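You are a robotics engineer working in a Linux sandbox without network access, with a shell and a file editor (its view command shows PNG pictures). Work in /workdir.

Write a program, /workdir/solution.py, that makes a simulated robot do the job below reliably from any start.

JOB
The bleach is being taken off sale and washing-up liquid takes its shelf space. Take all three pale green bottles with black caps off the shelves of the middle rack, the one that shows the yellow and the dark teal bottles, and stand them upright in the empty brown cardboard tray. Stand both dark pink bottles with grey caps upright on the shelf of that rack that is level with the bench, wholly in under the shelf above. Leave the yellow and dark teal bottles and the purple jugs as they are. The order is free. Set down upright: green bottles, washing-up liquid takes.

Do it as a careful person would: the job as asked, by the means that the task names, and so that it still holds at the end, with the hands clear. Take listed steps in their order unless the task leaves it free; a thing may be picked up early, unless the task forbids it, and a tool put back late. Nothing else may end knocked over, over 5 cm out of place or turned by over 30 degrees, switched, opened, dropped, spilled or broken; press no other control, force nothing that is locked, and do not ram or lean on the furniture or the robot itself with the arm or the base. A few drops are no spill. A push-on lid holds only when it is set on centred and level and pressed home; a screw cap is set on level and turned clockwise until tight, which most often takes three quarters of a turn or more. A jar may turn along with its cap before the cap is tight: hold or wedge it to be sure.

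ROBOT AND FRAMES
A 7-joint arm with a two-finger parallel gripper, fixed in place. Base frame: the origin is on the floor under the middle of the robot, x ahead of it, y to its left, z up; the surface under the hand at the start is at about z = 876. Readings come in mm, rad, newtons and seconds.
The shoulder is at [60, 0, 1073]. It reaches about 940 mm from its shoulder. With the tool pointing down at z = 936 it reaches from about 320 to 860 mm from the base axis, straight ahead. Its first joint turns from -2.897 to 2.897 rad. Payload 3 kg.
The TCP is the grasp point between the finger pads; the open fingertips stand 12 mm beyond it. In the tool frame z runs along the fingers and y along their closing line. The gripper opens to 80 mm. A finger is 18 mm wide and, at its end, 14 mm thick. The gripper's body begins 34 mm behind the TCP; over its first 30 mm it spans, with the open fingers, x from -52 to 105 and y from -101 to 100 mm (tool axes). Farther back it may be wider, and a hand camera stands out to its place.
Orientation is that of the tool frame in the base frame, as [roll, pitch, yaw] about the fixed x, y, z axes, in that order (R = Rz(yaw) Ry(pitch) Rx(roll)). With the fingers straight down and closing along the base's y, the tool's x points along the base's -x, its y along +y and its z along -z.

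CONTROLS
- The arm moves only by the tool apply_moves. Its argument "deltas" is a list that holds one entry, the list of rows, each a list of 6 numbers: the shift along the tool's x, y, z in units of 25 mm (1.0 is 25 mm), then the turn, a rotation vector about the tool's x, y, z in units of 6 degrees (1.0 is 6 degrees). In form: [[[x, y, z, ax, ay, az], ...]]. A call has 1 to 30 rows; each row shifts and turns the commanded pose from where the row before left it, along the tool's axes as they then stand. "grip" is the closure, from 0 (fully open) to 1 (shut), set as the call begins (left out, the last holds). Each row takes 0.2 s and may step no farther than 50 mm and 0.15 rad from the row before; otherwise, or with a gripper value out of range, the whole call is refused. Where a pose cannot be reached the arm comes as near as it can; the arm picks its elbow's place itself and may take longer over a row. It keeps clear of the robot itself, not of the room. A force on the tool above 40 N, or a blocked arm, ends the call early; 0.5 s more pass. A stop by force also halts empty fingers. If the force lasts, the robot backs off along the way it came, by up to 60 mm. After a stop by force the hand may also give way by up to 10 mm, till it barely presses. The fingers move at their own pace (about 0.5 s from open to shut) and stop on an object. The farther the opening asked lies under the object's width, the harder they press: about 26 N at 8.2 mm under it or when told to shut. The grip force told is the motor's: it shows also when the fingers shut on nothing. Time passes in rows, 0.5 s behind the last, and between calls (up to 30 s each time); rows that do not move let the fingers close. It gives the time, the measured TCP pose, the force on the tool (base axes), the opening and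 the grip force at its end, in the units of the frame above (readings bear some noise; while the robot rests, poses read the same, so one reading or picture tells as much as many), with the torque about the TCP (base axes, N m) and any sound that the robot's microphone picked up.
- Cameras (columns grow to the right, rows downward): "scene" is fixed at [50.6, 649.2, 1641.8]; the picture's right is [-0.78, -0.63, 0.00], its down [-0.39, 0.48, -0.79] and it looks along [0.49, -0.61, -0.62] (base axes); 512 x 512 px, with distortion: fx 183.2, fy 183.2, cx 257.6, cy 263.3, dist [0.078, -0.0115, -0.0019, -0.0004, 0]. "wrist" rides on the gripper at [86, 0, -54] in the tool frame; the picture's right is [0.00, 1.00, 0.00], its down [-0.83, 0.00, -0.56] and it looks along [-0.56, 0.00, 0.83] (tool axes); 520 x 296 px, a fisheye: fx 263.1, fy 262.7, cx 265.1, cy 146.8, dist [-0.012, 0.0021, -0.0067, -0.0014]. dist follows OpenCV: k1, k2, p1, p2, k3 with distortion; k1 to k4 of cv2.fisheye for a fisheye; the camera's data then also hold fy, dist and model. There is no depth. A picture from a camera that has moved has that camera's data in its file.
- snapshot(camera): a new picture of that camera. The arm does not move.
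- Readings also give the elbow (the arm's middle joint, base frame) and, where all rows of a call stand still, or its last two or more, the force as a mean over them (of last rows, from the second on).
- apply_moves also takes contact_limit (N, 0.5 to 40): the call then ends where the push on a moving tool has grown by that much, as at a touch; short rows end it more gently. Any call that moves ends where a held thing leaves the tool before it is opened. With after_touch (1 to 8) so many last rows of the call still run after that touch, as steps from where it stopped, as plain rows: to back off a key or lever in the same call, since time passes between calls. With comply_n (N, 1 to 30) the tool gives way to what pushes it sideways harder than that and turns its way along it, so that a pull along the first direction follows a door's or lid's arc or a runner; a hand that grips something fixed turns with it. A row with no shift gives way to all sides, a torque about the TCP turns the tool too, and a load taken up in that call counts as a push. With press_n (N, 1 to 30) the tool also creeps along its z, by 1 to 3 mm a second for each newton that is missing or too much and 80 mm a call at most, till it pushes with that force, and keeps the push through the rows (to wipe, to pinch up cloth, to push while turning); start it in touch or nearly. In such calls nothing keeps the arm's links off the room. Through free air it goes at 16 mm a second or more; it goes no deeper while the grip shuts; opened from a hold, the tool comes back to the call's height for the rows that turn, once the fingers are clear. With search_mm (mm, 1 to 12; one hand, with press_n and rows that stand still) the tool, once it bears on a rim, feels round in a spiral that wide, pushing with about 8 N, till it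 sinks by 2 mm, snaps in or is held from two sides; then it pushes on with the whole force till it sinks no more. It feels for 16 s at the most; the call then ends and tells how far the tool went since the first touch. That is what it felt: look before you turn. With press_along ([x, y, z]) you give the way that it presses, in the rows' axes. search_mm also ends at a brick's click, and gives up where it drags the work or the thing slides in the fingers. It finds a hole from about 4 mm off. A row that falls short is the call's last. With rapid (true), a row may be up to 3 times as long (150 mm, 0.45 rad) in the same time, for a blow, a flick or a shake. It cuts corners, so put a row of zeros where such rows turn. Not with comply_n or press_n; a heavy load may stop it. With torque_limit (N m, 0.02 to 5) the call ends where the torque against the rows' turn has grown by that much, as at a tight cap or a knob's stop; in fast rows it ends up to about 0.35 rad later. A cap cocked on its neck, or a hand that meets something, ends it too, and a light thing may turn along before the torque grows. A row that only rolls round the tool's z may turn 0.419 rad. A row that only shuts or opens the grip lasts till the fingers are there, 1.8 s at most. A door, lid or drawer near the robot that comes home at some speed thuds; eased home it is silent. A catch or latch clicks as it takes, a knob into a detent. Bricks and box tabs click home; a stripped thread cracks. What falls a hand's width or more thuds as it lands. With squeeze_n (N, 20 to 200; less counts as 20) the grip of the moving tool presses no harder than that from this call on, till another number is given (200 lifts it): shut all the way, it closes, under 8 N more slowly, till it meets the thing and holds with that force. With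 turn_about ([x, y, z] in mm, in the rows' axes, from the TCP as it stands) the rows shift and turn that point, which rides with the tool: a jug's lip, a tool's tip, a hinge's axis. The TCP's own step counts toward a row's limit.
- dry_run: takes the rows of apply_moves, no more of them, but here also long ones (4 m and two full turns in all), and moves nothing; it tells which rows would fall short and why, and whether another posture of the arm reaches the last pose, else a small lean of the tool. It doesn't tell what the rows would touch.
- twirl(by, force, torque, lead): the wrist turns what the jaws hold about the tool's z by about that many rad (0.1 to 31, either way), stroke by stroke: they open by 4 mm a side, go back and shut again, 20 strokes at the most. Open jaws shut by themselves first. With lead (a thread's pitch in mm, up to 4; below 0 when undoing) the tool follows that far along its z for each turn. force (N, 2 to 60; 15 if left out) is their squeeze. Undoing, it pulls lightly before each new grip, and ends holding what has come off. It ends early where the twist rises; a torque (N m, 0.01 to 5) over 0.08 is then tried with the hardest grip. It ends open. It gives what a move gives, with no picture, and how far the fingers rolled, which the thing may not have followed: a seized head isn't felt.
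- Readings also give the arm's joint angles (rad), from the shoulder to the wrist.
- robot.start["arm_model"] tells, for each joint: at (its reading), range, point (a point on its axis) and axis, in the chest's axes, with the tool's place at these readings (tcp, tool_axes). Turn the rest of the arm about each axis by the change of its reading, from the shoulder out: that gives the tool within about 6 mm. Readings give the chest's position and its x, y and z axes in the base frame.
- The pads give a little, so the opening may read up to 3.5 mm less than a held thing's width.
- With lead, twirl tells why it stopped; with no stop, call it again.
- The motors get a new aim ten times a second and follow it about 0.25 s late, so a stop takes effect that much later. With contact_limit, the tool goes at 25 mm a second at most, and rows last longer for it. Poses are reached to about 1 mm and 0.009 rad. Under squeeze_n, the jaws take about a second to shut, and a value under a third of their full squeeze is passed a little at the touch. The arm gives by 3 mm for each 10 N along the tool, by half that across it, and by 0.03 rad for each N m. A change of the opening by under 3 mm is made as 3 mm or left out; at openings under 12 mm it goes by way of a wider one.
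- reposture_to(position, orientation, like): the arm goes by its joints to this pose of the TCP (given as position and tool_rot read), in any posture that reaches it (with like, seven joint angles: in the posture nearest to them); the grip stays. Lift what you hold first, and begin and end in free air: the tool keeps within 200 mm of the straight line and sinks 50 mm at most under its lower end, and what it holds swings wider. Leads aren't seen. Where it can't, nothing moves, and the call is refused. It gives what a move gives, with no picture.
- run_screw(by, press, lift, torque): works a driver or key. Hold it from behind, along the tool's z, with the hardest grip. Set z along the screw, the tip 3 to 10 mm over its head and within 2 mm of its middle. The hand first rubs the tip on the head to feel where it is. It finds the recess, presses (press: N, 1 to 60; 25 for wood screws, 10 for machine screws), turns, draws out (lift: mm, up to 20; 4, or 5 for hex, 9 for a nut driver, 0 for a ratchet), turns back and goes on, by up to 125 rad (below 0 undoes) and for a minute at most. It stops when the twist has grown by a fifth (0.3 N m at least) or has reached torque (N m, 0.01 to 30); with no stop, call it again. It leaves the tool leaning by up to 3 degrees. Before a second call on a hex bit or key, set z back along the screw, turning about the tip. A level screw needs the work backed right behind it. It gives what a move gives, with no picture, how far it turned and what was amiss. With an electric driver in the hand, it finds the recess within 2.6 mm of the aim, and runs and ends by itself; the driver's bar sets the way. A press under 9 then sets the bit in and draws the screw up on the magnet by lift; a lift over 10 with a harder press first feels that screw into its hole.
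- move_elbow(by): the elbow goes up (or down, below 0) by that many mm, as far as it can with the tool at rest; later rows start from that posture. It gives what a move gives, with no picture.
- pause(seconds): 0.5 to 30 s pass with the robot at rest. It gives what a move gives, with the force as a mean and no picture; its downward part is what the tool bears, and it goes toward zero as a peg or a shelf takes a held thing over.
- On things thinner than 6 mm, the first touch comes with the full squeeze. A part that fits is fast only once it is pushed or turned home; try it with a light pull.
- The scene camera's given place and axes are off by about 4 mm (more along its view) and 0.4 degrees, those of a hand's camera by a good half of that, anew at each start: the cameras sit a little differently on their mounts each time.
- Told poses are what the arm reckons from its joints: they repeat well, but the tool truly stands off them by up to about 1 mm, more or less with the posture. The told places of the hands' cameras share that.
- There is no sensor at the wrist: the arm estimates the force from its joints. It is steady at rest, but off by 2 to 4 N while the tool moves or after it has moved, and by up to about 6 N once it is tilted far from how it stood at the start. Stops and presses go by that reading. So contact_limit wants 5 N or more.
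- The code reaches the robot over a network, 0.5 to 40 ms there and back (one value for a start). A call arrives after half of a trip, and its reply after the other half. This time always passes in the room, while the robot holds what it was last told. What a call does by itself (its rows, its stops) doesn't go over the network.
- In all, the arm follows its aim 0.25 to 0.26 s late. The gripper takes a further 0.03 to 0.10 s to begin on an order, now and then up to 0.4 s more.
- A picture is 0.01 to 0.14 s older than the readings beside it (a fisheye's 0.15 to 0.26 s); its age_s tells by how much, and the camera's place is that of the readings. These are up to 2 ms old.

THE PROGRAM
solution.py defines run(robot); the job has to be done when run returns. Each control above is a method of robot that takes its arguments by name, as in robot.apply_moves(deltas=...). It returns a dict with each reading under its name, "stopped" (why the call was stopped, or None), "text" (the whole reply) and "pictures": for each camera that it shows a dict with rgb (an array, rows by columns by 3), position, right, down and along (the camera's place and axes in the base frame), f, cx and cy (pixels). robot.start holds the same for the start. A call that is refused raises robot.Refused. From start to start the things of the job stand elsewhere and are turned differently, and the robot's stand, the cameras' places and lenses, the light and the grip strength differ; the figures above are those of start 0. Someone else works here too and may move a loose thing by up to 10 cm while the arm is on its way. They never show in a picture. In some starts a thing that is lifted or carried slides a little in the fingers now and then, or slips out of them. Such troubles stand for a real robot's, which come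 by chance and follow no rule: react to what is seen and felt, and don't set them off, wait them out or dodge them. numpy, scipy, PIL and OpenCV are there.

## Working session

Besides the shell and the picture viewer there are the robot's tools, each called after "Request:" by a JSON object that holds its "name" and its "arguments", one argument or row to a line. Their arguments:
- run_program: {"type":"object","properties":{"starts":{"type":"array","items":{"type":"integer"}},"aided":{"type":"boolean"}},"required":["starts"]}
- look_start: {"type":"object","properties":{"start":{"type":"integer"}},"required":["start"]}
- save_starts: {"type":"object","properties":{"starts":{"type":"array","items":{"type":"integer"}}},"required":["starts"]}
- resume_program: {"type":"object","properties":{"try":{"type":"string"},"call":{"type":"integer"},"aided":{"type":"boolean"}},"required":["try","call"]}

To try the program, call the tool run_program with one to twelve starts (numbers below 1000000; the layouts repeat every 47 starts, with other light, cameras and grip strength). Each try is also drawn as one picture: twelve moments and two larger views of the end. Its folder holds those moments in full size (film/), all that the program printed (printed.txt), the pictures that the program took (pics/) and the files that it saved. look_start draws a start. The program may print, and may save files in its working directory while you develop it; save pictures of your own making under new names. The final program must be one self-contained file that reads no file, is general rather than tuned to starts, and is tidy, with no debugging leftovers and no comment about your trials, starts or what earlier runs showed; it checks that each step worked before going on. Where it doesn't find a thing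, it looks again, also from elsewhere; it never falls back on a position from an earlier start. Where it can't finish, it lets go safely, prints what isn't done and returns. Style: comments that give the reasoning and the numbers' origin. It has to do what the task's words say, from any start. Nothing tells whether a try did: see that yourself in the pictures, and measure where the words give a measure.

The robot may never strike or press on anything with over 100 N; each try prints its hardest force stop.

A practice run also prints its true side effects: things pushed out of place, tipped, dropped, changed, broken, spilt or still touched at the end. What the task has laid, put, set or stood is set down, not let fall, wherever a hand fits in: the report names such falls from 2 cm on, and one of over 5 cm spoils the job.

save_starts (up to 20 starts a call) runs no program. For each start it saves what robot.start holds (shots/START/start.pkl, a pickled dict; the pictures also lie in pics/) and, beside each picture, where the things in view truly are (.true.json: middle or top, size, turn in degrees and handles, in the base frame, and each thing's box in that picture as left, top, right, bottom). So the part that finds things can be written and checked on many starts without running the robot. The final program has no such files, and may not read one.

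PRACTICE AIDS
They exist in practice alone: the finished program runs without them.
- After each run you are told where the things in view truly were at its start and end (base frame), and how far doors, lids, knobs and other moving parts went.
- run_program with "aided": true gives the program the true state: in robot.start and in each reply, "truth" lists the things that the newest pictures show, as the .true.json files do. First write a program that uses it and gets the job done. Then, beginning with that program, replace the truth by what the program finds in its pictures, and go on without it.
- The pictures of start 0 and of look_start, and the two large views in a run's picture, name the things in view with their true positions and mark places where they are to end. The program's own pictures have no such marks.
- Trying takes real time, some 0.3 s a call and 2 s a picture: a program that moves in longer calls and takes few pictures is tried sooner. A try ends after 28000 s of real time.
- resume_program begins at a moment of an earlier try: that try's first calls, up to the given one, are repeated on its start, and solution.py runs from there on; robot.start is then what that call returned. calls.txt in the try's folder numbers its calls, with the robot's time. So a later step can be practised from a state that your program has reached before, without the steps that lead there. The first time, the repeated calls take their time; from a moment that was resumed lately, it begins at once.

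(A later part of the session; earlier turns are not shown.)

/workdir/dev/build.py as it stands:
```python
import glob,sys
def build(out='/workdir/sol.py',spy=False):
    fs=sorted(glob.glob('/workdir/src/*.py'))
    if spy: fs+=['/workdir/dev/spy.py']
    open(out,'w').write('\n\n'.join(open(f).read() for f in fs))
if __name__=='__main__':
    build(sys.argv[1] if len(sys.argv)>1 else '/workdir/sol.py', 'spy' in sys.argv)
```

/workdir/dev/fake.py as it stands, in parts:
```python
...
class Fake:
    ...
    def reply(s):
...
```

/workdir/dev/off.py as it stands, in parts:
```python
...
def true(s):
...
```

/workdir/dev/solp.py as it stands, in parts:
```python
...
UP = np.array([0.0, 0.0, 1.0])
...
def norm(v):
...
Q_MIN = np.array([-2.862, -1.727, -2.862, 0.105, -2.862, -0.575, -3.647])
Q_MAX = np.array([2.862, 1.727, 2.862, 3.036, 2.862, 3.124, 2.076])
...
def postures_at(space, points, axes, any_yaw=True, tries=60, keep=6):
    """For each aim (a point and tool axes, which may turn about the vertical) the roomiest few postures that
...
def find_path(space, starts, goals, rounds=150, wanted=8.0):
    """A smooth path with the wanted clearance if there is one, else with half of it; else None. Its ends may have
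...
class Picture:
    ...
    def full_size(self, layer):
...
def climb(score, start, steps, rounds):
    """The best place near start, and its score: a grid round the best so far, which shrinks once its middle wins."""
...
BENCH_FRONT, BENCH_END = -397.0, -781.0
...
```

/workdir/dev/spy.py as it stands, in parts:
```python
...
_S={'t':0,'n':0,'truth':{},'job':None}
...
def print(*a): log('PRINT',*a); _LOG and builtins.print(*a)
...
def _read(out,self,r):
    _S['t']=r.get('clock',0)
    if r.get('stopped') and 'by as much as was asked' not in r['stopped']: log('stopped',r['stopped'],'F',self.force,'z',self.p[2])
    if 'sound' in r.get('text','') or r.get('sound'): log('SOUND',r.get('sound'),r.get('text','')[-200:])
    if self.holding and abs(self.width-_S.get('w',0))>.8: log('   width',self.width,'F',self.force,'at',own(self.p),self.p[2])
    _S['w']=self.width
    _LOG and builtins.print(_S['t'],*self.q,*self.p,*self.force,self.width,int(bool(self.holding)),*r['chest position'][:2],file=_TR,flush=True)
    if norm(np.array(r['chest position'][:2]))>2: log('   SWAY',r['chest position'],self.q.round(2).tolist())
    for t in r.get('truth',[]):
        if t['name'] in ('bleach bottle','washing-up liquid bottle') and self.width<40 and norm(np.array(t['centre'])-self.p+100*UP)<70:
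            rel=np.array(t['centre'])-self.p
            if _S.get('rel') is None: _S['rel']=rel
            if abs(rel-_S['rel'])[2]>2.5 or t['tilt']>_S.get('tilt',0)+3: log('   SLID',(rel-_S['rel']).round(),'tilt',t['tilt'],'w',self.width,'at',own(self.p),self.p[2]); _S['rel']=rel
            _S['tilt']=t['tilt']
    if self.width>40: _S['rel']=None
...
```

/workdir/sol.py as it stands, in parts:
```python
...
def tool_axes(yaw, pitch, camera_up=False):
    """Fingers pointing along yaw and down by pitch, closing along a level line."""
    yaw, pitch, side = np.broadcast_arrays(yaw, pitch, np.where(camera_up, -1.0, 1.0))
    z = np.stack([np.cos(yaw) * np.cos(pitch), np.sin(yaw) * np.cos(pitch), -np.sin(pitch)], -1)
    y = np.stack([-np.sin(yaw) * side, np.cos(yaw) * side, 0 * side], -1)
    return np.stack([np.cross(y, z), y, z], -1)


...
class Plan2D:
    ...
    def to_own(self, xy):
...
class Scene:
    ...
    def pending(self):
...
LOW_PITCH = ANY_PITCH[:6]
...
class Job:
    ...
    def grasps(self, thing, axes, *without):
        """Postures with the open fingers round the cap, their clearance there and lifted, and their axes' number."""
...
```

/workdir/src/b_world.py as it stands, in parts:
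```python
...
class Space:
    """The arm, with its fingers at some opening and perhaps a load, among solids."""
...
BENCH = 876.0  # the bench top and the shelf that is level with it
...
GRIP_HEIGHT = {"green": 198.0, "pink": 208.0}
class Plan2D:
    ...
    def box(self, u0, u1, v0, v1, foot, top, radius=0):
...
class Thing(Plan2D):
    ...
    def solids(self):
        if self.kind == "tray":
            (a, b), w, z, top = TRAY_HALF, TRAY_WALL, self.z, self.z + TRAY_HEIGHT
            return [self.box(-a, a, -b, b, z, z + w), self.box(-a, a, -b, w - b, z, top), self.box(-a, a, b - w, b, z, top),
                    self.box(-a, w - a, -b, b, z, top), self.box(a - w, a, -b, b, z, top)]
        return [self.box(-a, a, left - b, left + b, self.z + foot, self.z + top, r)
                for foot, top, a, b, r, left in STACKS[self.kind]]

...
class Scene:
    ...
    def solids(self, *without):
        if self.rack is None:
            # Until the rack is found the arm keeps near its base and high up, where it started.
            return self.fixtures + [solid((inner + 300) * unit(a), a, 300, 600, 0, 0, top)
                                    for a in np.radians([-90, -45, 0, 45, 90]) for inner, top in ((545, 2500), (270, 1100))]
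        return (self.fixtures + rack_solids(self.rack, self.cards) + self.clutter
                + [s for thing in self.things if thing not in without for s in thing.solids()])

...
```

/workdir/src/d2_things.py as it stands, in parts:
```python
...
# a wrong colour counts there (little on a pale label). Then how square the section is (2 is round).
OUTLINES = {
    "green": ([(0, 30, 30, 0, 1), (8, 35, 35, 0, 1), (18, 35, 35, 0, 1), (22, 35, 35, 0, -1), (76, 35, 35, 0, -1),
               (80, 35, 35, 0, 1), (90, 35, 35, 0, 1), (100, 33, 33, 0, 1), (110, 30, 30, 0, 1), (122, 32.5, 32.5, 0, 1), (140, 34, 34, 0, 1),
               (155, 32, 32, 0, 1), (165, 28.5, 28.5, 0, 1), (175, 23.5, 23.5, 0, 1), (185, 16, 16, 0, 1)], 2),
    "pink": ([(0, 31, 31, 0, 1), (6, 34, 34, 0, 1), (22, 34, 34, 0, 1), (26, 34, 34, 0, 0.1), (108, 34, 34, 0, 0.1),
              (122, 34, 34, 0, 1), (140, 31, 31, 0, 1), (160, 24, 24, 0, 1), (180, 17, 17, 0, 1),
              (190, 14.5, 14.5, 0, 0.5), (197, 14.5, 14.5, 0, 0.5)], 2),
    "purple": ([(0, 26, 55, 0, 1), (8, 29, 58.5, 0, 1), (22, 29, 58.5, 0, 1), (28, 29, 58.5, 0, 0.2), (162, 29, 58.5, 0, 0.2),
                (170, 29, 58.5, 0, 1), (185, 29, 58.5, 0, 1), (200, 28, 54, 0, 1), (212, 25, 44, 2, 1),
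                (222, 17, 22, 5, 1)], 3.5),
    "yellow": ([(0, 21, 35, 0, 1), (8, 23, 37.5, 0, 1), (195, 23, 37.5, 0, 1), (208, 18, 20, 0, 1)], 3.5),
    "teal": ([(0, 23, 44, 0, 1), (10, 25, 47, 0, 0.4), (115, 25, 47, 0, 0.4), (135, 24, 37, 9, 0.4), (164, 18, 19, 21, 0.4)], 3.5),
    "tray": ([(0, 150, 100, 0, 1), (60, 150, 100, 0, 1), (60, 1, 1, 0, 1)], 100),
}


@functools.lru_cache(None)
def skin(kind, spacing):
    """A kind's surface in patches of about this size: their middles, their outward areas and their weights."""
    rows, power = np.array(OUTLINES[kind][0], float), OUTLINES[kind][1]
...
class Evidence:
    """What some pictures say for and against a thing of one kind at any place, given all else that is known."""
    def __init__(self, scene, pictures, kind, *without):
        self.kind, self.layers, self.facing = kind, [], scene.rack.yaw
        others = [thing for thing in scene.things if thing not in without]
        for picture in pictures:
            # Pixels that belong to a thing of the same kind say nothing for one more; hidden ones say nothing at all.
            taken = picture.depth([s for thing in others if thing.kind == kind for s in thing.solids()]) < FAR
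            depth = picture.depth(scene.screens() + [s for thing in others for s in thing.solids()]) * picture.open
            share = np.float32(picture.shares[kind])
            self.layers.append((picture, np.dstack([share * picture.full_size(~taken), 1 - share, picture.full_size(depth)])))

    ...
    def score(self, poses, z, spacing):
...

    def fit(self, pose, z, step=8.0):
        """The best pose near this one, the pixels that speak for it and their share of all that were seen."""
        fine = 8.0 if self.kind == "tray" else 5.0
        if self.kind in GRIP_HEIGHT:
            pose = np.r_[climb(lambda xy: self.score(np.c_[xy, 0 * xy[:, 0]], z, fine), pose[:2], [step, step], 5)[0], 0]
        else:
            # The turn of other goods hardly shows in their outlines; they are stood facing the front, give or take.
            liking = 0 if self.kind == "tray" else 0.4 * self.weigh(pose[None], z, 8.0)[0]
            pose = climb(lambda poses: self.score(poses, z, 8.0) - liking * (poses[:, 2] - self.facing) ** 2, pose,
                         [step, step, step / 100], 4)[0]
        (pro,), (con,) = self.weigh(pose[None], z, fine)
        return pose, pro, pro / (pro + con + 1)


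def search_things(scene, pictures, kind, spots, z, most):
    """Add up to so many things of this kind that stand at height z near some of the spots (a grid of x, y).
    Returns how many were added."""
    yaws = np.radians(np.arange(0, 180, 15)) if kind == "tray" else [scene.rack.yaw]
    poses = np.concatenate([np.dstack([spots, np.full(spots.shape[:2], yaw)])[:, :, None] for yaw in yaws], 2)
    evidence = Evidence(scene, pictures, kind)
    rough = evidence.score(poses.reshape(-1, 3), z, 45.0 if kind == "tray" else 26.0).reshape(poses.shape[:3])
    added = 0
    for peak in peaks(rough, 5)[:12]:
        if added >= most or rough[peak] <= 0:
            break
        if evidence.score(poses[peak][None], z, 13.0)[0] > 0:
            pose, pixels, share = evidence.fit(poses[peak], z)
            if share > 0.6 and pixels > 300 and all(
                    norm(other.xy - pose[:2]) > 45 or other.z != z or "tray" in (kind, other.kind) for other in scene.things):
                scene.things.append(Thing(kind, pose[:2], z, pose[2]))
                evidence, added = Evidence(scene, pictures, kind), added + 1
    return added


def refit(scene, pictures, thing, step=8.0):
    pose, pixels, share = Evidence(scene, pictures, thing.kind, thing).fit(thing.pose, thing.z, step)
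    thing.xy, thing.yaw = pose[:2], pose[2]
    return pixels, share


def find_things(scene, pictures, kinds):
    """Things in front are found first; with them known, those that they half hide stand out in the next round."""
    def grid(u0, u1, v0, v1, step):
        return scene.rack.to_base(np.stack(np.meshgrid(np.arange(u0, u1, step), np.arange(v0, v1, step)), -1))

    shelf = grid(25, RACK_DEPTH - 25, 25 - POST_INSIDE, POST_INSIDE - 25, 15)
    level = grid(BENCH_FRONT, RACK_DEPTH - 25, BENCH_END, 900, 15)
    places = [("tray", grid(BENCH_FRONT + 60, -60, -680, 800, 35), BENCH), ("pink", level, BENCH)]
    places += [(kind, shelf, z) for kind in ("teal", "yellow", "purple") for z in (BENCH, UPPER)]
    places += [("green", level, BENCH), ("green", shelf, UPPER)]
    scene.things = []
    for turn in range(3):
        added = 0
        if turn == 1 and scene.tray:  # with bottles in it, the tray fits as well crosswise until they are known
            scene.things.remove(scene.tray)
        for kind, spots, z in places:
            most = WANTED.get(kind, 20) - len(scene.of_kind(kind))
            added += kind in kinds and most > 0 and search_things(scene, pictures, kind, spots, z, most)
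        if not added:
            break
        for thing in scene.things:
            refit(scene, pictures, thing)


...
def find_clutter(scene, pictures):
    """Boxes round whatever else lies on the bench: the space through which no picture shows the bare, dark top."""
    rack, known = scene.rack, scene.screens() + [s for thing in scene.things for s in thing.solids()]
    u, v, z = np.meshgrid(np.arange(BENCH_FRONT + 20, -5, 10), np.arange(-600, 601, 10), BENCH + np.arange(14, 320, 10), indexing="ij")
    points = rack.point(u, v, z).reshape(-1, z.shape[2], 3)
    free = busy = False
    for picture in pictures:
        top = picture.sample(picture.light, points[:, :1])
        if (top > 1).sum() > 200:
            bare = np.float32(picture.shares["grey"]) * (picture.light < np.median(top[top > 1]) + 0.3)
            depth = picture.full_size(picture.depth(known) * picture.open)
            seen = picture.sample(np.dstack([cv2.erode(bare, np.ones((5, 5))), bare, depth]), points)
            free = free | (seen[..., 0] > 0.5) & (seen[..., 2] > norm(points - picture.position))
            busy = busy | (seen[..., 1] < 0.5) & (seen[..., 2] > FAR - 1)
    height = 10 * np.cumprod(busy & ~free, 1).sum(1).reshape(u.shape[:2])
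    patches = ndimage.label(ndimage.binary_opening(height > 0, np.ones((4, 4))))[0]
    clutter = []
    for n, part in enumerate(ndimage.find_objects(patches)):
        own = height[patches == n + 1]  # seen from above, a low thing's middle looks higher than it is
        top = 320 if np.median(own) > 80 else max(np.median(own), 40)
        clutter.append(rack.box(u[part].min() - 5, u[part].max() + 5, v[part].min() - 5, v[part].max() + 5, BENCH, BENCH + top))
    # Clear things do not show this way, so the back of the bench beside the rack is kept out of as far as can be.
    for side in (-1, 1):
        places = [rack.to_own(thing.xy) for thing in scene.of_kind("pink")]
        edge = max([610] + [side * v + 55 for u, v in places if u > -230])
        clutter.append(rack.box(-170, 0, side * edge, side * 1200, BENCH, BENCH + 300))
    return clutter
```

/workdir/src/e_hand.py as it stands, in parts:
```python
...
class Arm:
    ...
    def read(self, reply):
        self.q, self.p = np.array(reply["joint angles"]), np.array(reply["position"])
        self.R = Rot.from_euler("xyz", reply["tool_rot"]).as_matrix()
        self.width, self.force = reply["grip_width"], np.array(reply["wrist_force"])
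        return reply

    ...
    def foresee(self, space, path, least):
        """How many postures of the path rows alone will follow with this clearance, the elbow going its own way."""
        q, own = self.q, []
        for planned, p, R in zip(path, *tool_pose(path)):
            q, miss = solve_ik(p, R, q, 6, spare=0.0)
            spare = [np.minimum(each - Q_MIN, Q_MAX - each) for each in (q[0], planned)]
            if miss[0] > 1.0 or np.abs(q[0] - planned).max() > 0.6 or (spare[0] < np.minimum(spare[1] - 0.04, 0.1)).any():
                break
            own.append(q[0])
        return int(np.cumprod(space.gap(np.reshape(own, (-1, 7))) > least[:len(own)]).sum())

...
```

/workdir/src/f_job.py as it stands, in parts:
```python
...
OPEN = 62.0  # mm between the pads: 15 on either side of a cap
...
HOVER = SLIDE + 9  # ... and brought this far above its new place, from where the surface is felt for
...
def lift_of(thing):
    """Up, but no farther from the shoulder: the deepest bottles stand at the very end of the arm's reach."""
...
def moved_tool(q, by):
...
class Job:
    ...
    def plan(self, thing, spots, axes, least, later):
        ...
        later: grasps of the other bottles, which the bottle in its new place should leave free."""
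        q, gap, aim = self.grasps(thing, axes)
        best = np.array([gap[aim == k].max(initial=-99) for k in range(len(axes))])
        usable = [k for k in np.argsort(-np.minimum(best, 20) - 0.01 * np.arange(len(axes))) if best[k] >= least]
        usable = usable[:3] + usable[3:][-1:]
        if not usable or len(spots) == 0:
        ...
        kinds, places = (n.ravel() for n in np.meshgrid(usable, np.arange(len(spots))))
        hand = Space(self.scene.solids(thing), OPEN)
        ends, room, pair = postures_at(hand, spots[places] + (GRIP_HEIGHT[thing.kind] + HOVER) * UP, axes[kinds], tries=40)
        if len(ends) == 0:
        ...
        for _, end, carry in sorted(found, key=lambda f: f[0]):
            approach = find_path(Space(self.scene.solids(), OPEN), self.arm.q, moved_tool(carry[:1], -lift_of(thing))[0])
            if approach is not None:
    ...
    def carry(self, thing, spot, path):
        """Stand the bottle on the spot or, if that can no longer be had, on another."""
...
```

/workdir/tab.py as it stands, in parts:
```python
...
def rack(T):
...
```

```bash
cd /workdir && python3 - <<'E'
def sub(p,old,new):
    s=open(p).read(); assert s.count(old)==1,(p,old,s.count(old)); open(p,'w').write(s.replace(old,new))
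b='src/b_world.py'
sub(b,'''            return [self.box(-a, a, -b, b, z, z + w), self.box(-a, a, -b, w - b, z, top), self.box(-a, a, b - w, b, z, top),
                    self.box(-a, w - a, -b, b, z, top), self.box(a - w, a, -b, b, z, top)]''',
'''            walls = (-a, a, -b, w - b), (-a, a, b - w, b), (-a, w - a, -b, b), (a - w, a, -b, b)
            return [self.box(-a, a, -b, b, z, z + w)] + [self.box(*wall, z, top) for wall in walls]''')
sub(b,'''                                    for a in np.radians([-90, -45, 0, 45, 90]) for inner, top in ((545, 2500), (270, 1100))]''',
'''                                    for a in np.radians([-90, -45, 0, 45, 90])
                                    for inner, top in ((545, 2500), (270, 1100))]''')
d='src/d2_things.py'
s=open(d).read()
sub(d,s[s.index('OUTLINES = {'):s.index('\n\n@functools')],'''OUTLINES = {
    "green": ([(0, 30, 30, 0, 1), (8, 35, 35, 0, 1), (18, 35, 35, 0, 1), (22, 35, 35, 0, -1), (76, 35, 35, 0, -1),
               (80, 35, 35, 0, 1), (90, 35, 35, 0, 1), (100, 33, 33, 0, 1), (110, 30, 30, 0, 1),
               (122, 32.5, 32.5, 0, 1), (140, 34, 34, 0, 1), (155, 32, 32, 0, 1), (165, 28.5, 28.5, 0, 1),
               (175, 23.5, 23.5, 0, 1), (185, 16, 16, 0, 1)], 2),
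    "pink": ([(0, 31, 31, 0, 1), (6, 34, 34, 0, 1), (22, 34, 34, 0, 1), (26, 34, 34, 0, 0.1), (108, 34, 34, 0, 0.1),
              (122, 34, 34, 0, 1), (140, 31, 31, 0, 1), (160, 24, 24, 0, 1), (180, 17, 17, 0, 1),
              (190, 14.5, 14.5, 0, 0.5), (197, 14.5, 14.5, 0, 0.5)], 2),
    "purple": ([(0, 26, 55, 0, 1), (8, 29, 58.5, 0, 1), (22, 29, 58.5, 0, 1), (28, 29, 58.5, 0, 0.2),
                (162, 29, 58.5, 0, 0.2), (170, 29, 58.5, 0, 1), (185, 29, 58.5, 0, 1), (200, 28, 54, 0, 1),
                (212, 25, 44, 2, 1), (222, 17, 22, 5, 1)], 3.5),
    "yellow": ([(0, 21, 35, 0, 1), (8, 23, 37.5, 0, 1), (195, 23, 37.5, 0, 1), (208, 18, 20, 0, 1)], 3.5),
    "teal": ([(0, 23, 44, 0, 1), (10, 25, 47, 0, 0.4), (115, 25, 47, 0, 0.4), (135, 24, 37, 9, 0.4),
              (164, 18, 19, 21, 0.4)], 3.5),
    "tray": ([(0, 150, 100, 0, 1), (60, 150, 100, 0, 1), (60, 1, 1, 0, 1)], 100),
}
''')
sub(d,'''            self.layers.append((picture, np.dstack([share * picture.full_size(~taken), 1 - share, picture.full_size(depth)])))''',
'''            layer = np.dstack([share * picture.full_size(~taken), 1 - share, picture.full_size(depth)])
            self.layers.append((picture, layer))''')
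sub(d,'''            pose = np.r_[climb(lambda xy: self.score(np.c_[xy, 0 * xy[:, 0]], z, fine), pose[:2], [step, step], 5)[0], 0]''',
'''            place = climb(lambda xy: self.score(np.c_[xy, 0 * xy[:, 0]], z, fine), pose[:2], [8, 8], 5)[0]
            pose = np.r_[place, 0]''')
sub(d,"def fit(self, pose, z, step=8.0):","def fit(self, pose, z):")
sub(d,"[step, step, step / 100], 4)[0]","[8, 8, 0.08], 4)[0]")
sub(d,'''            if share > 0.6 and pixels > 300 and all(
                    norm(other.xy - pose[:2]) > 45 or other.z != z or "tray" in (kind, other.kind) for other in scene.things):''',
'''            rivals = [other for other in scene.things if other.z == z and "tray" not in (kind, other.kind)]
            if share > 0.6 and pixels > 300 and all(norm(other.xy - pose[:2]) > 45 for other in rivals):''')
sub(d,'''def refit(scene, pictures, thing, step=8.0):
    pose, pixels, share = Evidence(scene, pictures, thing.kind, thing).fit(thing.pose, thing.z, step)
    thing.xy, thing.yaw = pose[:2], pose[2]
    return pixels, share


''','')
sub(d,'''            refit(scene, pictures, thing)
''','''            pose = Evidence(scene, pictures, thing.kind, thing).fit(thing.pose, thing.z)[0]
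            thing.xy, thing.yaw = pose[:2], pose[2]
''')
sub(d,'''    u, v, z = np.meshgrid(np.arange(BENCH_FRONT + 20, -5, 10), np.arange(-600, 601, 10), BENCH + np.arange(14, 320, 10), indexing="ij")''',
'''    u, v, z = np.mgrid[BENCH_FRONT + 20:-5:10, -600:601:10, BENCH + 14:BENCH + 320:10]''')
sub(d,'''        clutter.append(rack.box(u[part].min() - 5, u[part].max() + 5, v[part].min() - 5, v[part].max() + 5, BENCH, BENCH + top))''',
'''        sides = u[part].min() - 5, u[part].max() + 5, v[part].min() - 5, v[part].max() + 5
        clutter.append(rack.box(*sides, BENCH, BENCH + top))''')
e='src/e_hand.py'
sub(e,'''            spare = [np.minimum(each - Q_MIN, Q_MAX - each) for each in (q[0], planned)]
            if miss[0] > 1.0 or np.abs(q[0] - planned).max() > 0.6 or (spare[0] < np.minimum(spare[1] - 0.04, 0.1)).any():''',
'''            spare, planned_spare = (np.minimum(each - Q_MIN, Q_MAX - each) for each in (q[0], planned))
            near_end = (spare < np.minimum(planned_spare - 0.04, 0.1)).any()
            if miss[0] > 1.0 or np.abs(q[0] - planned).max() > 0.6 or near_end:''')
sub(e,'''        self.width, self.force = reply["grip_width"], np.array(reply["wrist_force"])''','''        self.width = reply["grip_width"]''')
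f='src/f_job.py'
sub(f,'''        hand = Space(self.scene.solids(thing), OPEN)
        ends, room, pair = postures_at(hand, spots[places] + (GRIP_HEIGHT[thing.kind] + HOVER) * UP, axes[kinds], tries=40)''',
'''        hand, above = Space(self.scene.solids(thing), OPEN), spots + (GRIP_HEIGHT[thing.kind] + HOVER) * UP
        ends, room, pair = postures_at(hand, above[places], axes[kinds], tries=40)''')
sub(f,'''            approach = find_path(Space(self.scene.solids(), OPEN), self.arm.q, moved_tool(carry[:1], -lift_of(thing))[0])''',
'''            grasp = moved_tool(carry[:1], -lift_of(thing))[0]
            approach = find_path(Space(self.scene.solids(), OPEN), self.arm.q, grasp)''')
sub('dev/spy.py',"    _S['t']=r.get('clock',0)\n","    _S['t']=r.get('clock',0); self.force=np.array(r['wrist_force'])\n")
E
awk 'length>120{print FILENAME":"FNR": "length": "$0}' src/*.py; grep -n 'force\b\|camera_up\|refit' src/*.py; grep -ln 'refit\|camera_up' dev/*.py
```

```text
src/a_arm.py:107:def tool_axes(yaw, pitch, camera_up=False):
src/a_arm.py:109:    yaw, pitch, side = np.broadcast_arrays(yaw, pitch, np.where(camera_up, -1.0, 1.0))
dev/solp.py
dev/t10.py
dev/t7.py
```

```bash
cd /workdir && python3 dev/build.py sol.py && cd dev; export OMP_NUM_THREADS=1; cat > t42.py <<'E'
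from off import *
P=np.radians([0,4,10,16,22,29,37,45])
for a in sys.argv[1:]:
    j=true(int(a)); sc=j.scene; pend=sc.pending()
    for t in pend:
        if t.kind!='green': continue
        out=[]
        for up in (False,True):
            q,g,aim=j.grasps(t,tool_axes(0.,P,up),*pend)
            out.append([int(g[aim==k].max(initial=-99)) for k in range(len(P))])
        if max(out[0])<16: print(a,sc.rack.to_own(t.xy).round(),t.z,*out,flush=True)
E
python3 t42.py 0 2 6 11 12 15 17 19 21 23 29 30 35 36
```

```text
0 [ 225. -144.] 876.0 [-2, -1, 0, 0, -13, -99, -99, -99] [-7, -1, 0, 1, -13, -99, -99, -99]
2 [243. -71.] 876.0 [6, 7, 9, 10, -13, -99, -99, -56] [5, 7, 9, 5, -13, -99, -99, -99]
6 [ 201. -220.] 876.0 [-99, -99, -99, -99, -15, -99, -99, -99] [-99, -99, -99, -99, -99, -32, -99, -99]
11 [ 217. -350.] 876.0 [12, 12, 10, 10, -11, -99, -99, -99] [6, 10, 9, 5, -13, -99, -99, -99]
12 [152.  70.] 1250.0 [14, 14, 14, 0, -24, -99, -99, -99] [7, 3, -99, -13, -24, -99, -99, -99]
15 [ 232. -164.] 876.0 [2, 3, 5, 6, -13, -99, -99, -99] [2, 3, 5, 5, -13, -99, -99, -99]
17 [ 180. -179.] 876.0 [-99, -99, -99, -99, -99, -99, -99, -57] [-99, -99, -99, -99, -99, -99, -99, -99]
17 [182. 183.] 876.0 [0, -99, -99, -99, -99, -28, -99, -99] [0, -99, -99, -99, -13, -99, -99, -99]
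19 [ 189. -180.] 876.0 [-99, -99, -99, -99, -99, -99, -99, -99] [-99, -99, -99, -99, -99, -99, -99, -99]
21 [ 198. -341.] 876.0 [9, 10, 15, 15, -2, -99, -99, -99] [-4, -1, 3, 5, -5, -99, -99, -99]
21 [252. -22.] 1250.0 [12, 12, -99, -99, -99, -99, -99, -99] [7, 3, -99, -99, -99, -99, -99, -99]
23 [190. 138.] 876.0 [9, 10, 15, 10, -14, -99, -99, -99] [9, 11, 9, 5, -7, -99, -99, -99]
29 [  57. -456.] 876.0 [9, 9, 10, 10, -4, -10, -99, -99] [9, 9, 9, 5, -4, -11, -99, -99]
30 [ 190. -214.] 876.0 [-99, -59, -5, -4, -15, -99, -99, -99] [-99, -99, -99, -99, -15, -99, -99, -99]
35 [ 250. -365.] 876.0 [-99, 12, 6, 10, -13, -99, -99, -99] [-99, 7, 6, 5, -13, -99, -99, -99]
36 [ 202. -161.] 876.0 [-99, -99, -99, -99, -13, -99, -99, -99] [-99, -99, -99, -99, -99, -40, -99, -99]
```

```bash
cd /workdir && python3 - <<'E'
def sub(p,old,new):
    s=open(p).read(); assert s.count(old)==1,(p,old,s.count(old)); open(p,'w').write(s.replace(old,new))
a='src/a_arm.py'
s=open(a).read()
sub(a,s[s.index('def tool_axes'):s.index('    return np.stack([np.cross(y, z)')],'''def tool_axes(yaw, pitch):
    """Fingers pointing along yaw and down by pitch, closing along a level line, with the camera below them."""
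    yaw, pitch = np.broadcast_arrays(yaw, pitch)
    z = np.stack([np.cos(yaw) * np.cos(pitch), np.sin(yaw) * np.cos(pitch), -np.sin(pitch)], -1)
    y = np.stack([-np.sin(yaw), np.cos(yaw), 0 * yaw], -1)
''')
E
python3 dev/build.py sol.py && python3 dev/build.py solution.py spy && python3 -c "import sol; print(sol.LOW_PITCH[0])"
```

```text
[[-0.06975647 -0.          0.99756405]
 [ 0.          1.          0.        ]
 [-0.99756405  0.         -0.06975647]]
```

Request:
{"name": "run_program", "arguments": {
  "starts": [25,26,29,31,32,33,34,35,59],
  "aided": true
}}

```text
start 25: the program ran to its end; ended at 603 s after 353 calls; force stops 0; side effects: none; picture: runs/027_start25/film.png
truly, at the start (base frame, mm): bleach bottle middle [755.0, 380.0, 976.0], turned -13.0 degrees; tray top [255.0, 331.0, 880.0], turned -125.0 degrees; bleach bottle middle [535.0, 611.0, 976.0], turned 133.0 degrees; bleach bottle middle [561.0, 606.0, 1350.0], turned -162.0 degrees; washing-up liquid bottle middle [614.0, 127.0, 982.0], turned -47.0 degrees; washing-up liquid bottle middle [187.0, 605.0, 982.0], turned 5.0 degrees; bathroom cleaner cap middle [399.0, 635.0, 1475.0], turned -43.0 degrees; bathroom cleaner bottle middle [399.0, 635.0, 1363.0], turned -43.0 degrees; lemon washing powder box middle [487.0, 507.0, 1713.0], turned -45.0 degrees
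truly, at the end (base frame, mm): bleach bottle middle [293.0, 298.0, 980.0], turned 60.0 degrees; tray top [255.0, 331.0, 880.0], turned -125.0 degrees; bleach bottle middle [348.0, 383.0, 980.0], turned -86.0 degrees; bleach bottle middle [233.0, 222.0, 980.0], turned -29.0 degrees; washing-up liquid bottle middle [696.0, 364.0, 982.0], turned -48.0 degrees; centre rack third shelf top [561.0, 653.0, 876.0], turned -45.0 degrees; washing-up liquid bottle middle [484.0, 580.0, 983.0], turned 36.0 degrees; price card middle [649.0, 293.0, 1583.0], turned -45.0 degrees; floor cleaner cap middle [711.0, 318.0, 1489.0], turned -53.0 degrees; floor cleaner jug middle [715.0, 314.0, 1371.0], turned -53.0 degrees; lavender washing powder box middle [709.0, 285.0, 1713.0], turned -45.0 degrees; lemon washing powder box middle [595.0, 397.0, 1713.0], turned -44.0 degrees; price card middle [722.0, 220.0, 1215.0], turned -45.0 degrees; lemon washing powder box middle [487.0, 507.0, 1713.0], turned -45.0 degrees; floor cleaner cap middle [859.0, 463.0, 1489.0], turned -49.0 degrees; floor cleaner jug middle [863.0, 459.0, 1371.0], turned -49.0 degrees
truly, parts that move: spray bottle trigger turns from 0 (shut) to 20 (open) degrees: -0 at the start, -0 to -0 on the way, -0 at the end
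Done: all five bottles are seen in their places.

start 26: the program ran to its end; ended at 464 s after 313 calls; force stops 0; side effects: none; picture: runs/027_start26/film.png
truly, at the start (base frame, mm): bleach bottle middle [720.0, 359.0, 976.0], turned 150.0 degrees; tray top [315.0, 263.0, 880.0], turned -37.0 degrees; bleach bottle middle [481.0, 538.0, 976.0], turned -177.0 degrees; bleach bottle middle [657.0, 519.0, 1350.0], turned -76.0 degrees; washing-up liquid bottle middle [591.0, 70.0, 982.0], turned -172.0 degrees; centre rack third shelf top [561.0, 653.0, 876.0], turned -45.0 degrees; washing-up liquid bottle middle [255.0, 636.0, 982.0], turned -34.0 degrees; price card middle [649.0, 293.0, 1583.0], turned -45.0 degrees; lemon washing powder box middle [487.0, 507.0, 1713.0], turned -45.0 degrees; lemon washing powder box middle [595.0, 397.0, 1713.0], turned -44.0 degrees; bathroom cleaner cap middle [399.0, 635.0, 1475.0], turned -43.0 degrees
truly, at the end (base frame, mm): bleach bottle middle [348.0, 297.0, 980.0], turned -157.0 degrees; tray top [315.0, 263.0, 880.0], turned -37.0 degrees; bleach bottle middle [268.0, 355.0, 980.0], turned 165.0 degrees; bleach bottle middle [366.0, 167.0, 980.0], turned 11.0 degrees; washing-up liquid bottle middle [699.0, 367.0, 982.0], turned 175.0 degrees; centre rack third shelf top [561.0, 653.0, 876.0], turned -45.0 degrees; washing-up liquid bottle middle [455.0, 612.0, 982.0], turned -99.0 degrees; price card middle [649.0, 293.0, 1583.0], turned -45.0 degrees; floor cleaner cap middle [711.0, 318.0, 1489.0], turned -53.0 degrees; floor cleaner jug middle [715.0, 314.0, 1371.0], turned -53.0 degrees; lavender washing powder box middle [709.0, 285.0, 1713.0], turned -45.0 degrees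; lemon washing powder box middle [595.0, 397.0, 1713.0], turned -44.0 degrees; price card middle [722.0, 221.0, 1215.0], turned -45.0 degrees; lemon washing powder box middle [487.0, 507.0, 1713.0], turned -45.0 degrees; floor cleaner cap middle [859.0, 463.0, 1489.0], turned -49.0 degrees; floor cleaner jug middle [863.0, 459.0, 1371.0], turned -49.0 degrees
truly, parts that move: spray bottle trigger turns from 0 (shut) to 20 (open) degrees: -0 at the start, -0 to -0 on the way, -0 at the end
Done: all five bottles are seen in their places.

start 29: the program ran to its end; ended at 651 s after 386 calls; force stops 0; side effects: none; picture: runs/027_start29/film.png
truly, at the start (base frame, mm): bleach bottle middle [774.0, -492.0, 976.0], turned -114.0 degrees; tray top [527.0, 160.0, 880.0], turned -152.0 degrees; bleach bottle middle [843.0, 45.0, 976.0], turned -178.0 degrees; bleach bottle middle [830.0, -121.0, 1350.0], turned -42.0 degrees; washing-up liquid bottle middle [541.0, -565.0, 982.0], turned 165.0 degrees; centre rack third shelf top [908.0, -36.0, 876.0], turned -90.0 degrees; washing-up liquid bottle middle [506.0, 411.0, 982.0], turned 77.0 degrees; price card middle [716.0, 181.0, 1583.0], turned -90.0 degrees
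truly, at the end (base frame, mm): bleach bottle middle [416.0, 157.0, 980.0], turned -74.0 degrees; bleach bottle middle [503.0, 199.0, 980.0], turned -143.0 degrees; bleach bottle middle [465.0, 67.0, 980.0], turned 46.0 degrees; washing-up liquid bottle middle [806.0, 40.0, 982.0], turned -144.0 degrees; centre rack third shelf top [908.0, -36.0, 876.0], turned -90.0 degrees; washing-up liquid bottle middle [803.0, -338.0, 982.0], turned -42.0 degrees; price card middle [716.0, -352.0, 1583.0], turned -90.0 degrees; floor cleaner cap middle [778.0, -378.0, 1489.0], turned -98.0 degrees; floor cleaner jug middle [777.0, -384.0, 1371.0], turned -98.0 degrees; lavender washing powder box middle [753.0, -400.0, 1713.0], turned -91.0 degrees; lemon washing powder box middle [751.0, -240.0, 1713.0], turned -89.0 degrees; price card middle [716.0, -455.0, 1215.0], turned -90.0 degrees; lemon washing powder box middle [753.0, -86.0, 1713.0], turned -90.0 degrees; floor cleaner cap middle [985.0, -380.0, 1489.0], turned -94.0 degrees; floor cleaner jug middle [985.0, -386.0, 1371.0], turned -94.0 degrees; floor cleaner cap middle [996.0, -174.0, 1489.0], turned -94.0 degrees
truly, parts that move: spray bottle trigger turns from 0 (shut) to 20 (open) degrees: -0 at the start, -0 to -0 on the way, -0 at the end
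Done: all five bottles are seen in their places.

start 31: the program ran to its end; ended at 566 s after 358 calls; force stops 0; side effects: none; picture: runs/027_start31/film.png
truly, at the start (base frame, mm): bleach bottle middle [347.0, -658.0, 976.0], turned -25.0 degrees; tray top [441.0, 6.0, 880.0], turned -52.0 degrees; bleach bottle middle [756.0, -385.0, 976.0], turned 105.0 degrees; bleach bottle middle [537.0, -325.0, 1350.0], turned -22.0 degrees; washing-up liquid bottle middle [217.0, -279.0, 982.0], turned -101.0 degrees; centre rack third shelf top [688.0, -385.0, 876.0], turned -135.0 degrees; washing-up liquid bottle middle [671.0, 103.0, 982.0], turned -89.0 degrees; bleach cap middle [537.0, -325.0, 1446.0], turned -22.0 degrees; price card middle [328.0, -473.0, 1583.0], turned -135.0 degrees; bathroom cleaner cap middle [670.0, -222.0, 1475.0], turned -133.0 degrees; floor cleaner cap middle [354.0, -535.0, 1489.0], turned -143.0 degrees; lemon washing powder box middle [542.0, -310.0, 1713.0], turned -135.0 degrees; lemon washing powder box middle [432.0, -418.0, 1713.0], turned -134.0 degrees; bathroom cleaner bottle middle [670.0, -222.0, 1363.0], turned -133.0 degrees; floor cleaner jug middle [349.0, -538.0, 1371.0], turned -143.0 degrees; washing-up liquid cap middle [217.0, -279.0, 1084.0], turned -101.0 degrees
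truly, at the end (base frame, mm): bleach bottle middle [403.0, -20.0, 980.0], turned -33.0 degrees; tray top [441.0, 6.0, 880.0], turned -52.0 degrees; bleach bottle middle [538.0, -42.0, 980.0], turned 100.0 degrees; bleach bottle middle [462.0, -100.0, 980.0], turned 71.0 degrees; washing-up liquid bottle middle [394.0, -515.0, 982.0], turned -145.0 degrees; centre rack third shelf top [688.0, -385.0, 876.0], turned -135.0 degrees; washing-up liquid bottle middle [643.0, -274.0, 982.0], turned -162.0 degrees; price card middle [328.0, -473.0, 1583.0], turned -135.0 degrees; floor cleaner cap middle [354.0, -535.0, 1489.0], turned -143.0 degrees; floor cleaner jug middle [349.0, -538.0, 1371.0], turned -143.0 degrees; lavender washing powder box middle [320.0, -532.0, 1713.0], turned -135.0 degrees; lemon washing powder box middle [432.0, -418.0, 1713.0], turned -134.0 degrees; price card middle [256.0, -545.0, 1215.0], turned -135.0 degrees; lemon washing powder box middle [542.0, -310.0, 1713.0], turned -135.0 degrees; floor cleaner cap middle [499.0, -682.0, 1489.0], turned -139.0 degrees; floor cleaner jug middle [494.0, -686.0, 1371.0], turned -139.0 degrees
truly, parts that move: spray bottle trigger turns from 0 (shut) to 20 (open) degrees: -0 at the start, -0 to -0 on the way, -0 at the end
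Done: all five bottles are seen in their places.

start 32: the program ran to its end; ended at 613 s after 365 calls; force stops 0; side effects: none; picture: runs/027_start32/film.png
truly, at the start (base frame, mm): bleach bottle middle [702.0, -217.0, 976.0], turned -136.0 degrees; tray top [266.0, 187.0, 880.0], turned -106.0 degrees; bleach bottle middle [691.0, 261.0, 976.0], turned -26.0 degrees; bleach bottle middle [763.0, 187.0, 1350.0], turned 72.0 degrees; washing-up liquid bottle middle [355.0, -213.0, 982.0], turned -71.0 degrees; centre rack third shelf top [759.0, 215.0, 876.0], turned -90.0 degrees; washing-up liquid bottle middle [514.0, 465.0, 982.0], turned -122.0 degrees; price card middle [566.0, -102.0, 1583.0], turned -90.0 degrees; floor cleaner cap middle [628.0, -128.0, 1489.0], turned -98.0 degrees; floor cleaner jug middle [627.0, -133.0, 1371.0], turned -98.0 degrees; price card middle [566.0, -205.0, 1215.0], turned -90.0 degrees; lavender washing powder box middle [603.0, -150.0, 1713.0], turned -90.0 degrees; lemon washing powder box middle [601.0, 10.0, 1713.0], turned -89.0 degrees; washing-up liquid cap middle [355.0, -213.0, 1084.0], turned -71.0 degrees
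truly, at the end (base frame, mm): bleach bottle middle [290.0, 83.0, 980.0], turned 27.0 degrees; tray top [266.0, 187.0, 880.0], turned -106.0 degrees; bleach bottle middle [311.0, 177.0, 980.0], turned 81.0 degrees; bleach bottle middle [243.0, 293.0, 980.0], turned -101.0 degrees; washing-up liquid bottle middle [651.0, -85.0, 982.0], turned -91.0 degrees; centre rack third shelf top [759.0, 215.0, 876.0], turned -90.0 degrees; washing-up liquid bottle middle [653.0, 270.0, 982.0], turned -81.0 degrees; price card middle [566.0, -102.0, 1583.0], turned -90.0 degrees; floor cleaner cap middle [628.0, -128.0, 1489.0], turned -98.0 degrees; floor cleaner jug middle [627.0, -133.0, 1371.0], turned -98.0 degrees; lavender washing powder box middle [603.0, -150.0, 1713.0], turned -90.0 degrees; lemon washing powder box middle [601.0, 10.0, 1713.0], turned -89.0 degrees; price card middle [566.0, -205.0, 1215.0], turned -90.0 degrees; lemon washing powder box middle [603.0, 164.0, 1713.0], turned -90.0 degrees; floor cleaner cap middle [835.0, -130.0, 1489.0], turned -94.0 degrees; floor cleaner jug middle [835.0, -135.0, 1371.0], turned -94.0 degrees
truly, parts that move: spray bottle trigger turns from 0 (shut) to 20 (open) degrees: -0 at the start, -0 to -0 on the way, -0 at the end
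Done: all five bottles are seen in their places.

start 33: the program ran to its end; ended at 699 s after 398 calls; force stops 0; side effects: none; picture: runs/027_start33/film.png
truly, at the start (base frame, mm): bleach bottle middle [908.0, 339.0, 976.0], turned -92.0 degrees; tray top [277.0, 263.0, 880.0], turned 135.0 degrees; bleach bottle middle [638.0, 702.0, 976.0], turned -40.0 degrees; bleach bottle middle [628.0, 495.0, 1350.0], turned -152.0 degrees; washing-up liquid bottle middle [743.0, -27.0, 982.0], turned 114.0 degrees; centre rack third shelf top [597.0, 618.0, 876.0], turned -45.0 degrees; washing-up liquid bottle middle [0.0, 713.0, 982.0], turned -171.0 degrees; washing-up liquid cap middle [0.0, 713.0, 1084.0], turned -171.0 degrees; bleach tray middle [277.0, 263.0, 906.0], turned 135.0 degrees; price card middle [196.0, 746.0, 1214.0], turned -45.0 degrees; bathroom cleaner cap middle [229.0, 796.0, 1101.0], turned -41.0 degrees; toilet cleaner cap middle [378.0, 688.0, 1070.0], turned -51.0 degrees; toilet cleaner bottle middle [330.0, 690.0, 1343.0], turned -48.0 degrees; bathroom cleaner bottle middle [229.0, 796.0, 989.0], turned -41.0 degrees
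truly, at the end (base frame, mm): bleach bottle middle [378.0, 227.0, 980.0], turned 65.0 degrees; bleach bottle middle [308.0, 296.0, 980.0], turned 160.0 degrees; bleach bottle middle [307.0, 152.0, 980.0], turned -104.0 degrees; washing-up liquid bottle middle [807.0, 262.0, 982.0], turned 161.0 degrees; centre rack third shelf top [597.0, 618.0, 876.0], turned -45.0 degrees; washing-up liquid bottle middle [489.0, 579.0, 983.0], turned 133.0 degrees; price card middle [685.0, 258.0, 1583.0], turned -45.0 degrees; floor cleaner cap middle [747.0, 283.0, 1489.0], turned -53.0 degrees; floor cleaner jug middle [750.0, 279.0, 1371.0], turned -53.0 degrees; lavender washing powder box middle [744.0, 250.0, 1713.0], turned -45.0 degrees; lemon washing powder box middle [630.0, 362.0, 1713.0], turned -44.0 degrees; price card middle [757.0, 185.0, 1215.0], turned -45.0 degrees; lemon washing powder box middle [522.0, 472.0, 1713.0], turned -45.0 degrees; floor cleaner cap middle [894.0, 428.0, 1489.0], turned -49.0 degrees; floor cleaner jug middle [898.0, 424.0, 1371.0], turned -49.0 degrees
truly, parts that move: spray bottle trigger turns from 0 (shut) to 20 (open) degrees: -0 at the start, -0 to -0 on the way, -0 at the end
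Done: all five bottles are seen in their places.

start 34: the program ran to its end; ended at 692 s after 452 calls; force stops 0; side effects: none; picture: runs/027_start34/film.png
truly, at the start (base frame, mm): bleach bottle middle [460.0, -672.0, 976.0], turned 8.0 degrees; tray top [460.0, -51.0, 880.0], turned -4.0 degrees; bleach bottle middle [644.0, -401.0, 976.0], turned -12.0 degrees; bleach bottle middle [554.0, -438.0, 1350.0], turned -111.0 degrees; washing-up liquid bottle middle [79.0, -506.0, 982.0], turned -36.0 degrees; centre rack third shelf top [688.0, -385.0, 876.0], turned -135.0 degrees; washing-up liquid bottle middle [721.0, 63.0, 982.0], turned 91.0 degrees; price card middle [705.0, -96.0, 1583.0], turned -135.0 degrees; bathroom cleaner cap middle [670.0, -222.0, 1475.0], turned -133.0 degrees; toilet cleaner cap middle [775.0, -104.0, 1444.0], turned -138.0 degrees; bathroom cleaner bottle middle [670.0, -222.0, 1363.0], turned -133.0 degrees; toilet cleaner bottle middle [760.0, -118.0, 1343.0], turned -138.0 degrees
truly, at the end (base frame, mm): bleach bottle middle [538.0, -96.0, 980.0], turned 77.0 degrees; bleach bottle middle [558.0, -12.0, 980.0], turned -4.0 degrees; bleach bottle middle [471.0, -1.0, 980.0], turned -5.0 degrees; washing-up liquid bottle middle [403.0, -525.0, 982.0], turned -10.0 degrees; centre rack third shelf top [688.0, -385.0, 876.0], turned -135.0 degrees; washing-up liquid bottle middle [610.0, -313.0, 982.0], turned -4.0 degrees; price card middle [328.0, -473.0, 1583.0], turned -135.0 degrees; floor cleaner cap middle [354.0, -535.0, 1489.0], turned -143.0 degrees; floor cleaner jug middle [349.0, -538.0, 1371.0], turned -143.0 degrees; lavender washing powder box middle [320.0, -532.0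, 1713.0], turned -135.0 degrees; lemon washing powder box middle [432.0, -418.0, 1713.0], turned -134.0 degrees; price card middle [256.0, -545.0, 1215.0], turned -135.0 degrees; lemon washing powder box middle [542.0, -310.0, 1713.0], turned -135.0 degrees; floor cleaner cap middle [499.0, -682.0, 1489.0], turned -139.0 degrees; floor cleaner jug middle [494.0, -686.0, 1371.0], turned -139.0 degrees; floor cleaner cap middle [652.0, -544.0, 1489.0], turned -139.0 degrees
truly, parts that move: spray bottle trigger turns from 0 (shut) to 20 (open) degrees: -0 at the start, -0 to -0 on the way, -0 at the end
Looking again: a bottle slipped out of the fingers.
Done: all five bottles are seen in their places.

start 35: the program ran to its end; ended at 618 s after 385 calls; force stops 0; side effects: none; picture: runs/027_start35/film.png
truly, at the start (base frame, mm): bleach bottle middle [818.0, -151.0, 976.0], turned 132.0 degrees; tray top [300.0, 262.0, 880.0], turned 62.0 degrees; bleach bottle middle [798.0, 137.0, 976.0], turned 48.0 degrees; bleach bottle middle [748.0, 124.0, 1350.0], turned 70.0 degrees; washing-up liquid bottle middle [293.0, -430.0, 982.0], turned -13.0 degrees; centre rack third shelf top [759.0, 214.0, 876.0], turned -90.0 degrees; washing-up liquid bottle middle [437.0, 686.0, 982.0], turned 5.0 degrees; price card middle [566.0, -102.0, 1583.0], turned -90.0 degrees; floor cleaner cap middle [628.0, -128.0, 1489.0], turned -98.0 degrees; floor cleaner jug middle [627.0, -134.0, 1371.0], turned -98.0 degrees; lavender washing powder box middle [603.0, -150.0, 1713.0], turned -91.0 degrees; lemon washing powder box middle [601.0, 10.0, 1713.0], turned -89.0 degrees; price card middle [566.0, -205.0, 1215.0], turned -90.0 degrees
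truly, at the end (base frame, mm): bleach bottle middle [296.0, 152.0, 980.0], turned -124.0 degrees; tray top [300.0, 262.0, 880.0], turned 62.0 degrees; bleach bottle middle [343.0, 242.0, 980.0], turned -24.0 degrees; bleach bottle middle [300.0, 375.0, 980.0], turned -22.0 degrees; washing-up liquid bottle middle [652.0, -86.0, 983.0], turned -11.0 degrees; centre rack third shelf top [759.0, 214.0, 876.0], turned -90.0 degrees; washing-up liquid bottle middle [652.0, 260.0, 982.0], turned -41.0 degrees; price card middle [566.0, -102.0, 1583.0], turned -90.0 degrees; floor cleaner cap middle [628.0, -128.0, 1489.0], turned -98.0 degrees; floor cleaner jug middle [627.0, -134.0, 1371.0], turned -98.0 degrees; lavender washing powder box middle [603.0, -150.0, 1713.0], turned -91.0 degrees; lemon washing powder box middle [601.0, 10.0, 1713.0], turned -89.0 degrees; price card middle [566.0, -205.0, 1215.0], turned -90.0 degrees; lemon washing powder box middle [603.0, 164.0, 1713.0], turned -90.0 degrees; floor cleaner cap middle [835.0, -130.0, 1489.0], turned -94.0 degrees; floor cleaner jug middle [835.0, -136.0, 1371.0], turned -94.0 degrees
truly, parts that move: spray bottle trigger turns from 0 (shut) to 20 (open) degrees: -0 at the start, -0 to -0 on the way, -0 at the end
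Done: all five bottles are seen in their places.

start 59: the program ran to its end; ended at 3968 s after 2150 calls; force stops 1, the hardest at 53 N; side effects: bleach tipped; picture: runs/027_start59/film.png
truly, at the start (base frame, mm): bleach bottle middle [793.0, -39.0, 976.0], turned 116.0 degrees; tray top [389.0, 222.0, 880.0], turned 34.0 degrees; bleach bottle middle [846.0, 155.0, 976.0], turned -12.0 degrees; bleach bottle middle [720.0, 285.0, 1350.0], turned 121.0 degrees; washing-up liquid bottle middle [280.0, -241.0, 982.0], turned 141.0 degrees; centre rack third shelf top [759.0, 214.0, 876.0], turned -90.0 degrees; washing-up liquid bottle middle [260.0, 543.0, 982.0], turned -22.0 degrees; price card middle [566.0, 431.0, 1583.0], turned -90.0 degrees; bathroom cleaner cap middle [631.0, 316.0, 1475.0], turned -88.0 degrees; bathroom cleaner bottle middle [631.0, 316.0, 1363.0], turned -88.0 degrees
truly, at the end (base frame, mm): bleach bottle middle [798.0, 244.0, 910.0], turned -4.0 degrees; tray top [389.0, 222.0, 880.0], turned 34.0 degrees; bleach bottle middle [495.0, 240.0, 980.0], turned -65.0 degrees; bleach bottle middle [280.0, 207.0, 980.0], turned -177.0 degrees; washing-up liquid bottle middle [653.0, 263.0, 983.0], turned 143.0 degrees; washing-up liquid bottle middle [651.0, -87.0, 983.0], turned -134.0 degrees; price card middle [566.0, -102.0, 1583.0], turned -90.0 degrees; floor cleaner cap middle [628.0, -128.0, 1489.0], turned -98.0 degrees; floor cleaner jug middle [627.0, -134.0, 1371.0], turned -98.0 degrees; lavender washing powder box middle [603.0, -150.0, 1713.0], turned -91.0 degrees; price card middle [566.0, -205.0, 1215.0], turned -90.0 degrees; lemon washing powder box middle [601.0, 10.0, 1713.0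], turned -89.0 degrees; floor cleaner cap middle [835.0, -130.0, 1489.0], turned -94.0 degrees; floor cleaner jug middle [835.0, -136.0, 1371.0], turned -94.0 degrees; lemon washing powder box middle [603.0, 164.0, 1713.0], turned -90.0 degrees; floor cleaner cap middle [846.0, 76.0, 1489.0], turned -94.0 degrees
truly, parts that move: spray bottle trigger turns from 0 (shut) to 20 (open) degrees: -0 at the start, -0 to -0 on the way, -0 at the end
Looking again: no way was left for the bottle in the hand.
Looking again: a bottle slipped out of the fingers.
Looking again: the arm was stopped (stopped in row 29: the force on the tool passed its limit at 53 N (the readings are from after the stop); the commanded pose is now the measured one).
Not done: a green bottle was not found.
```

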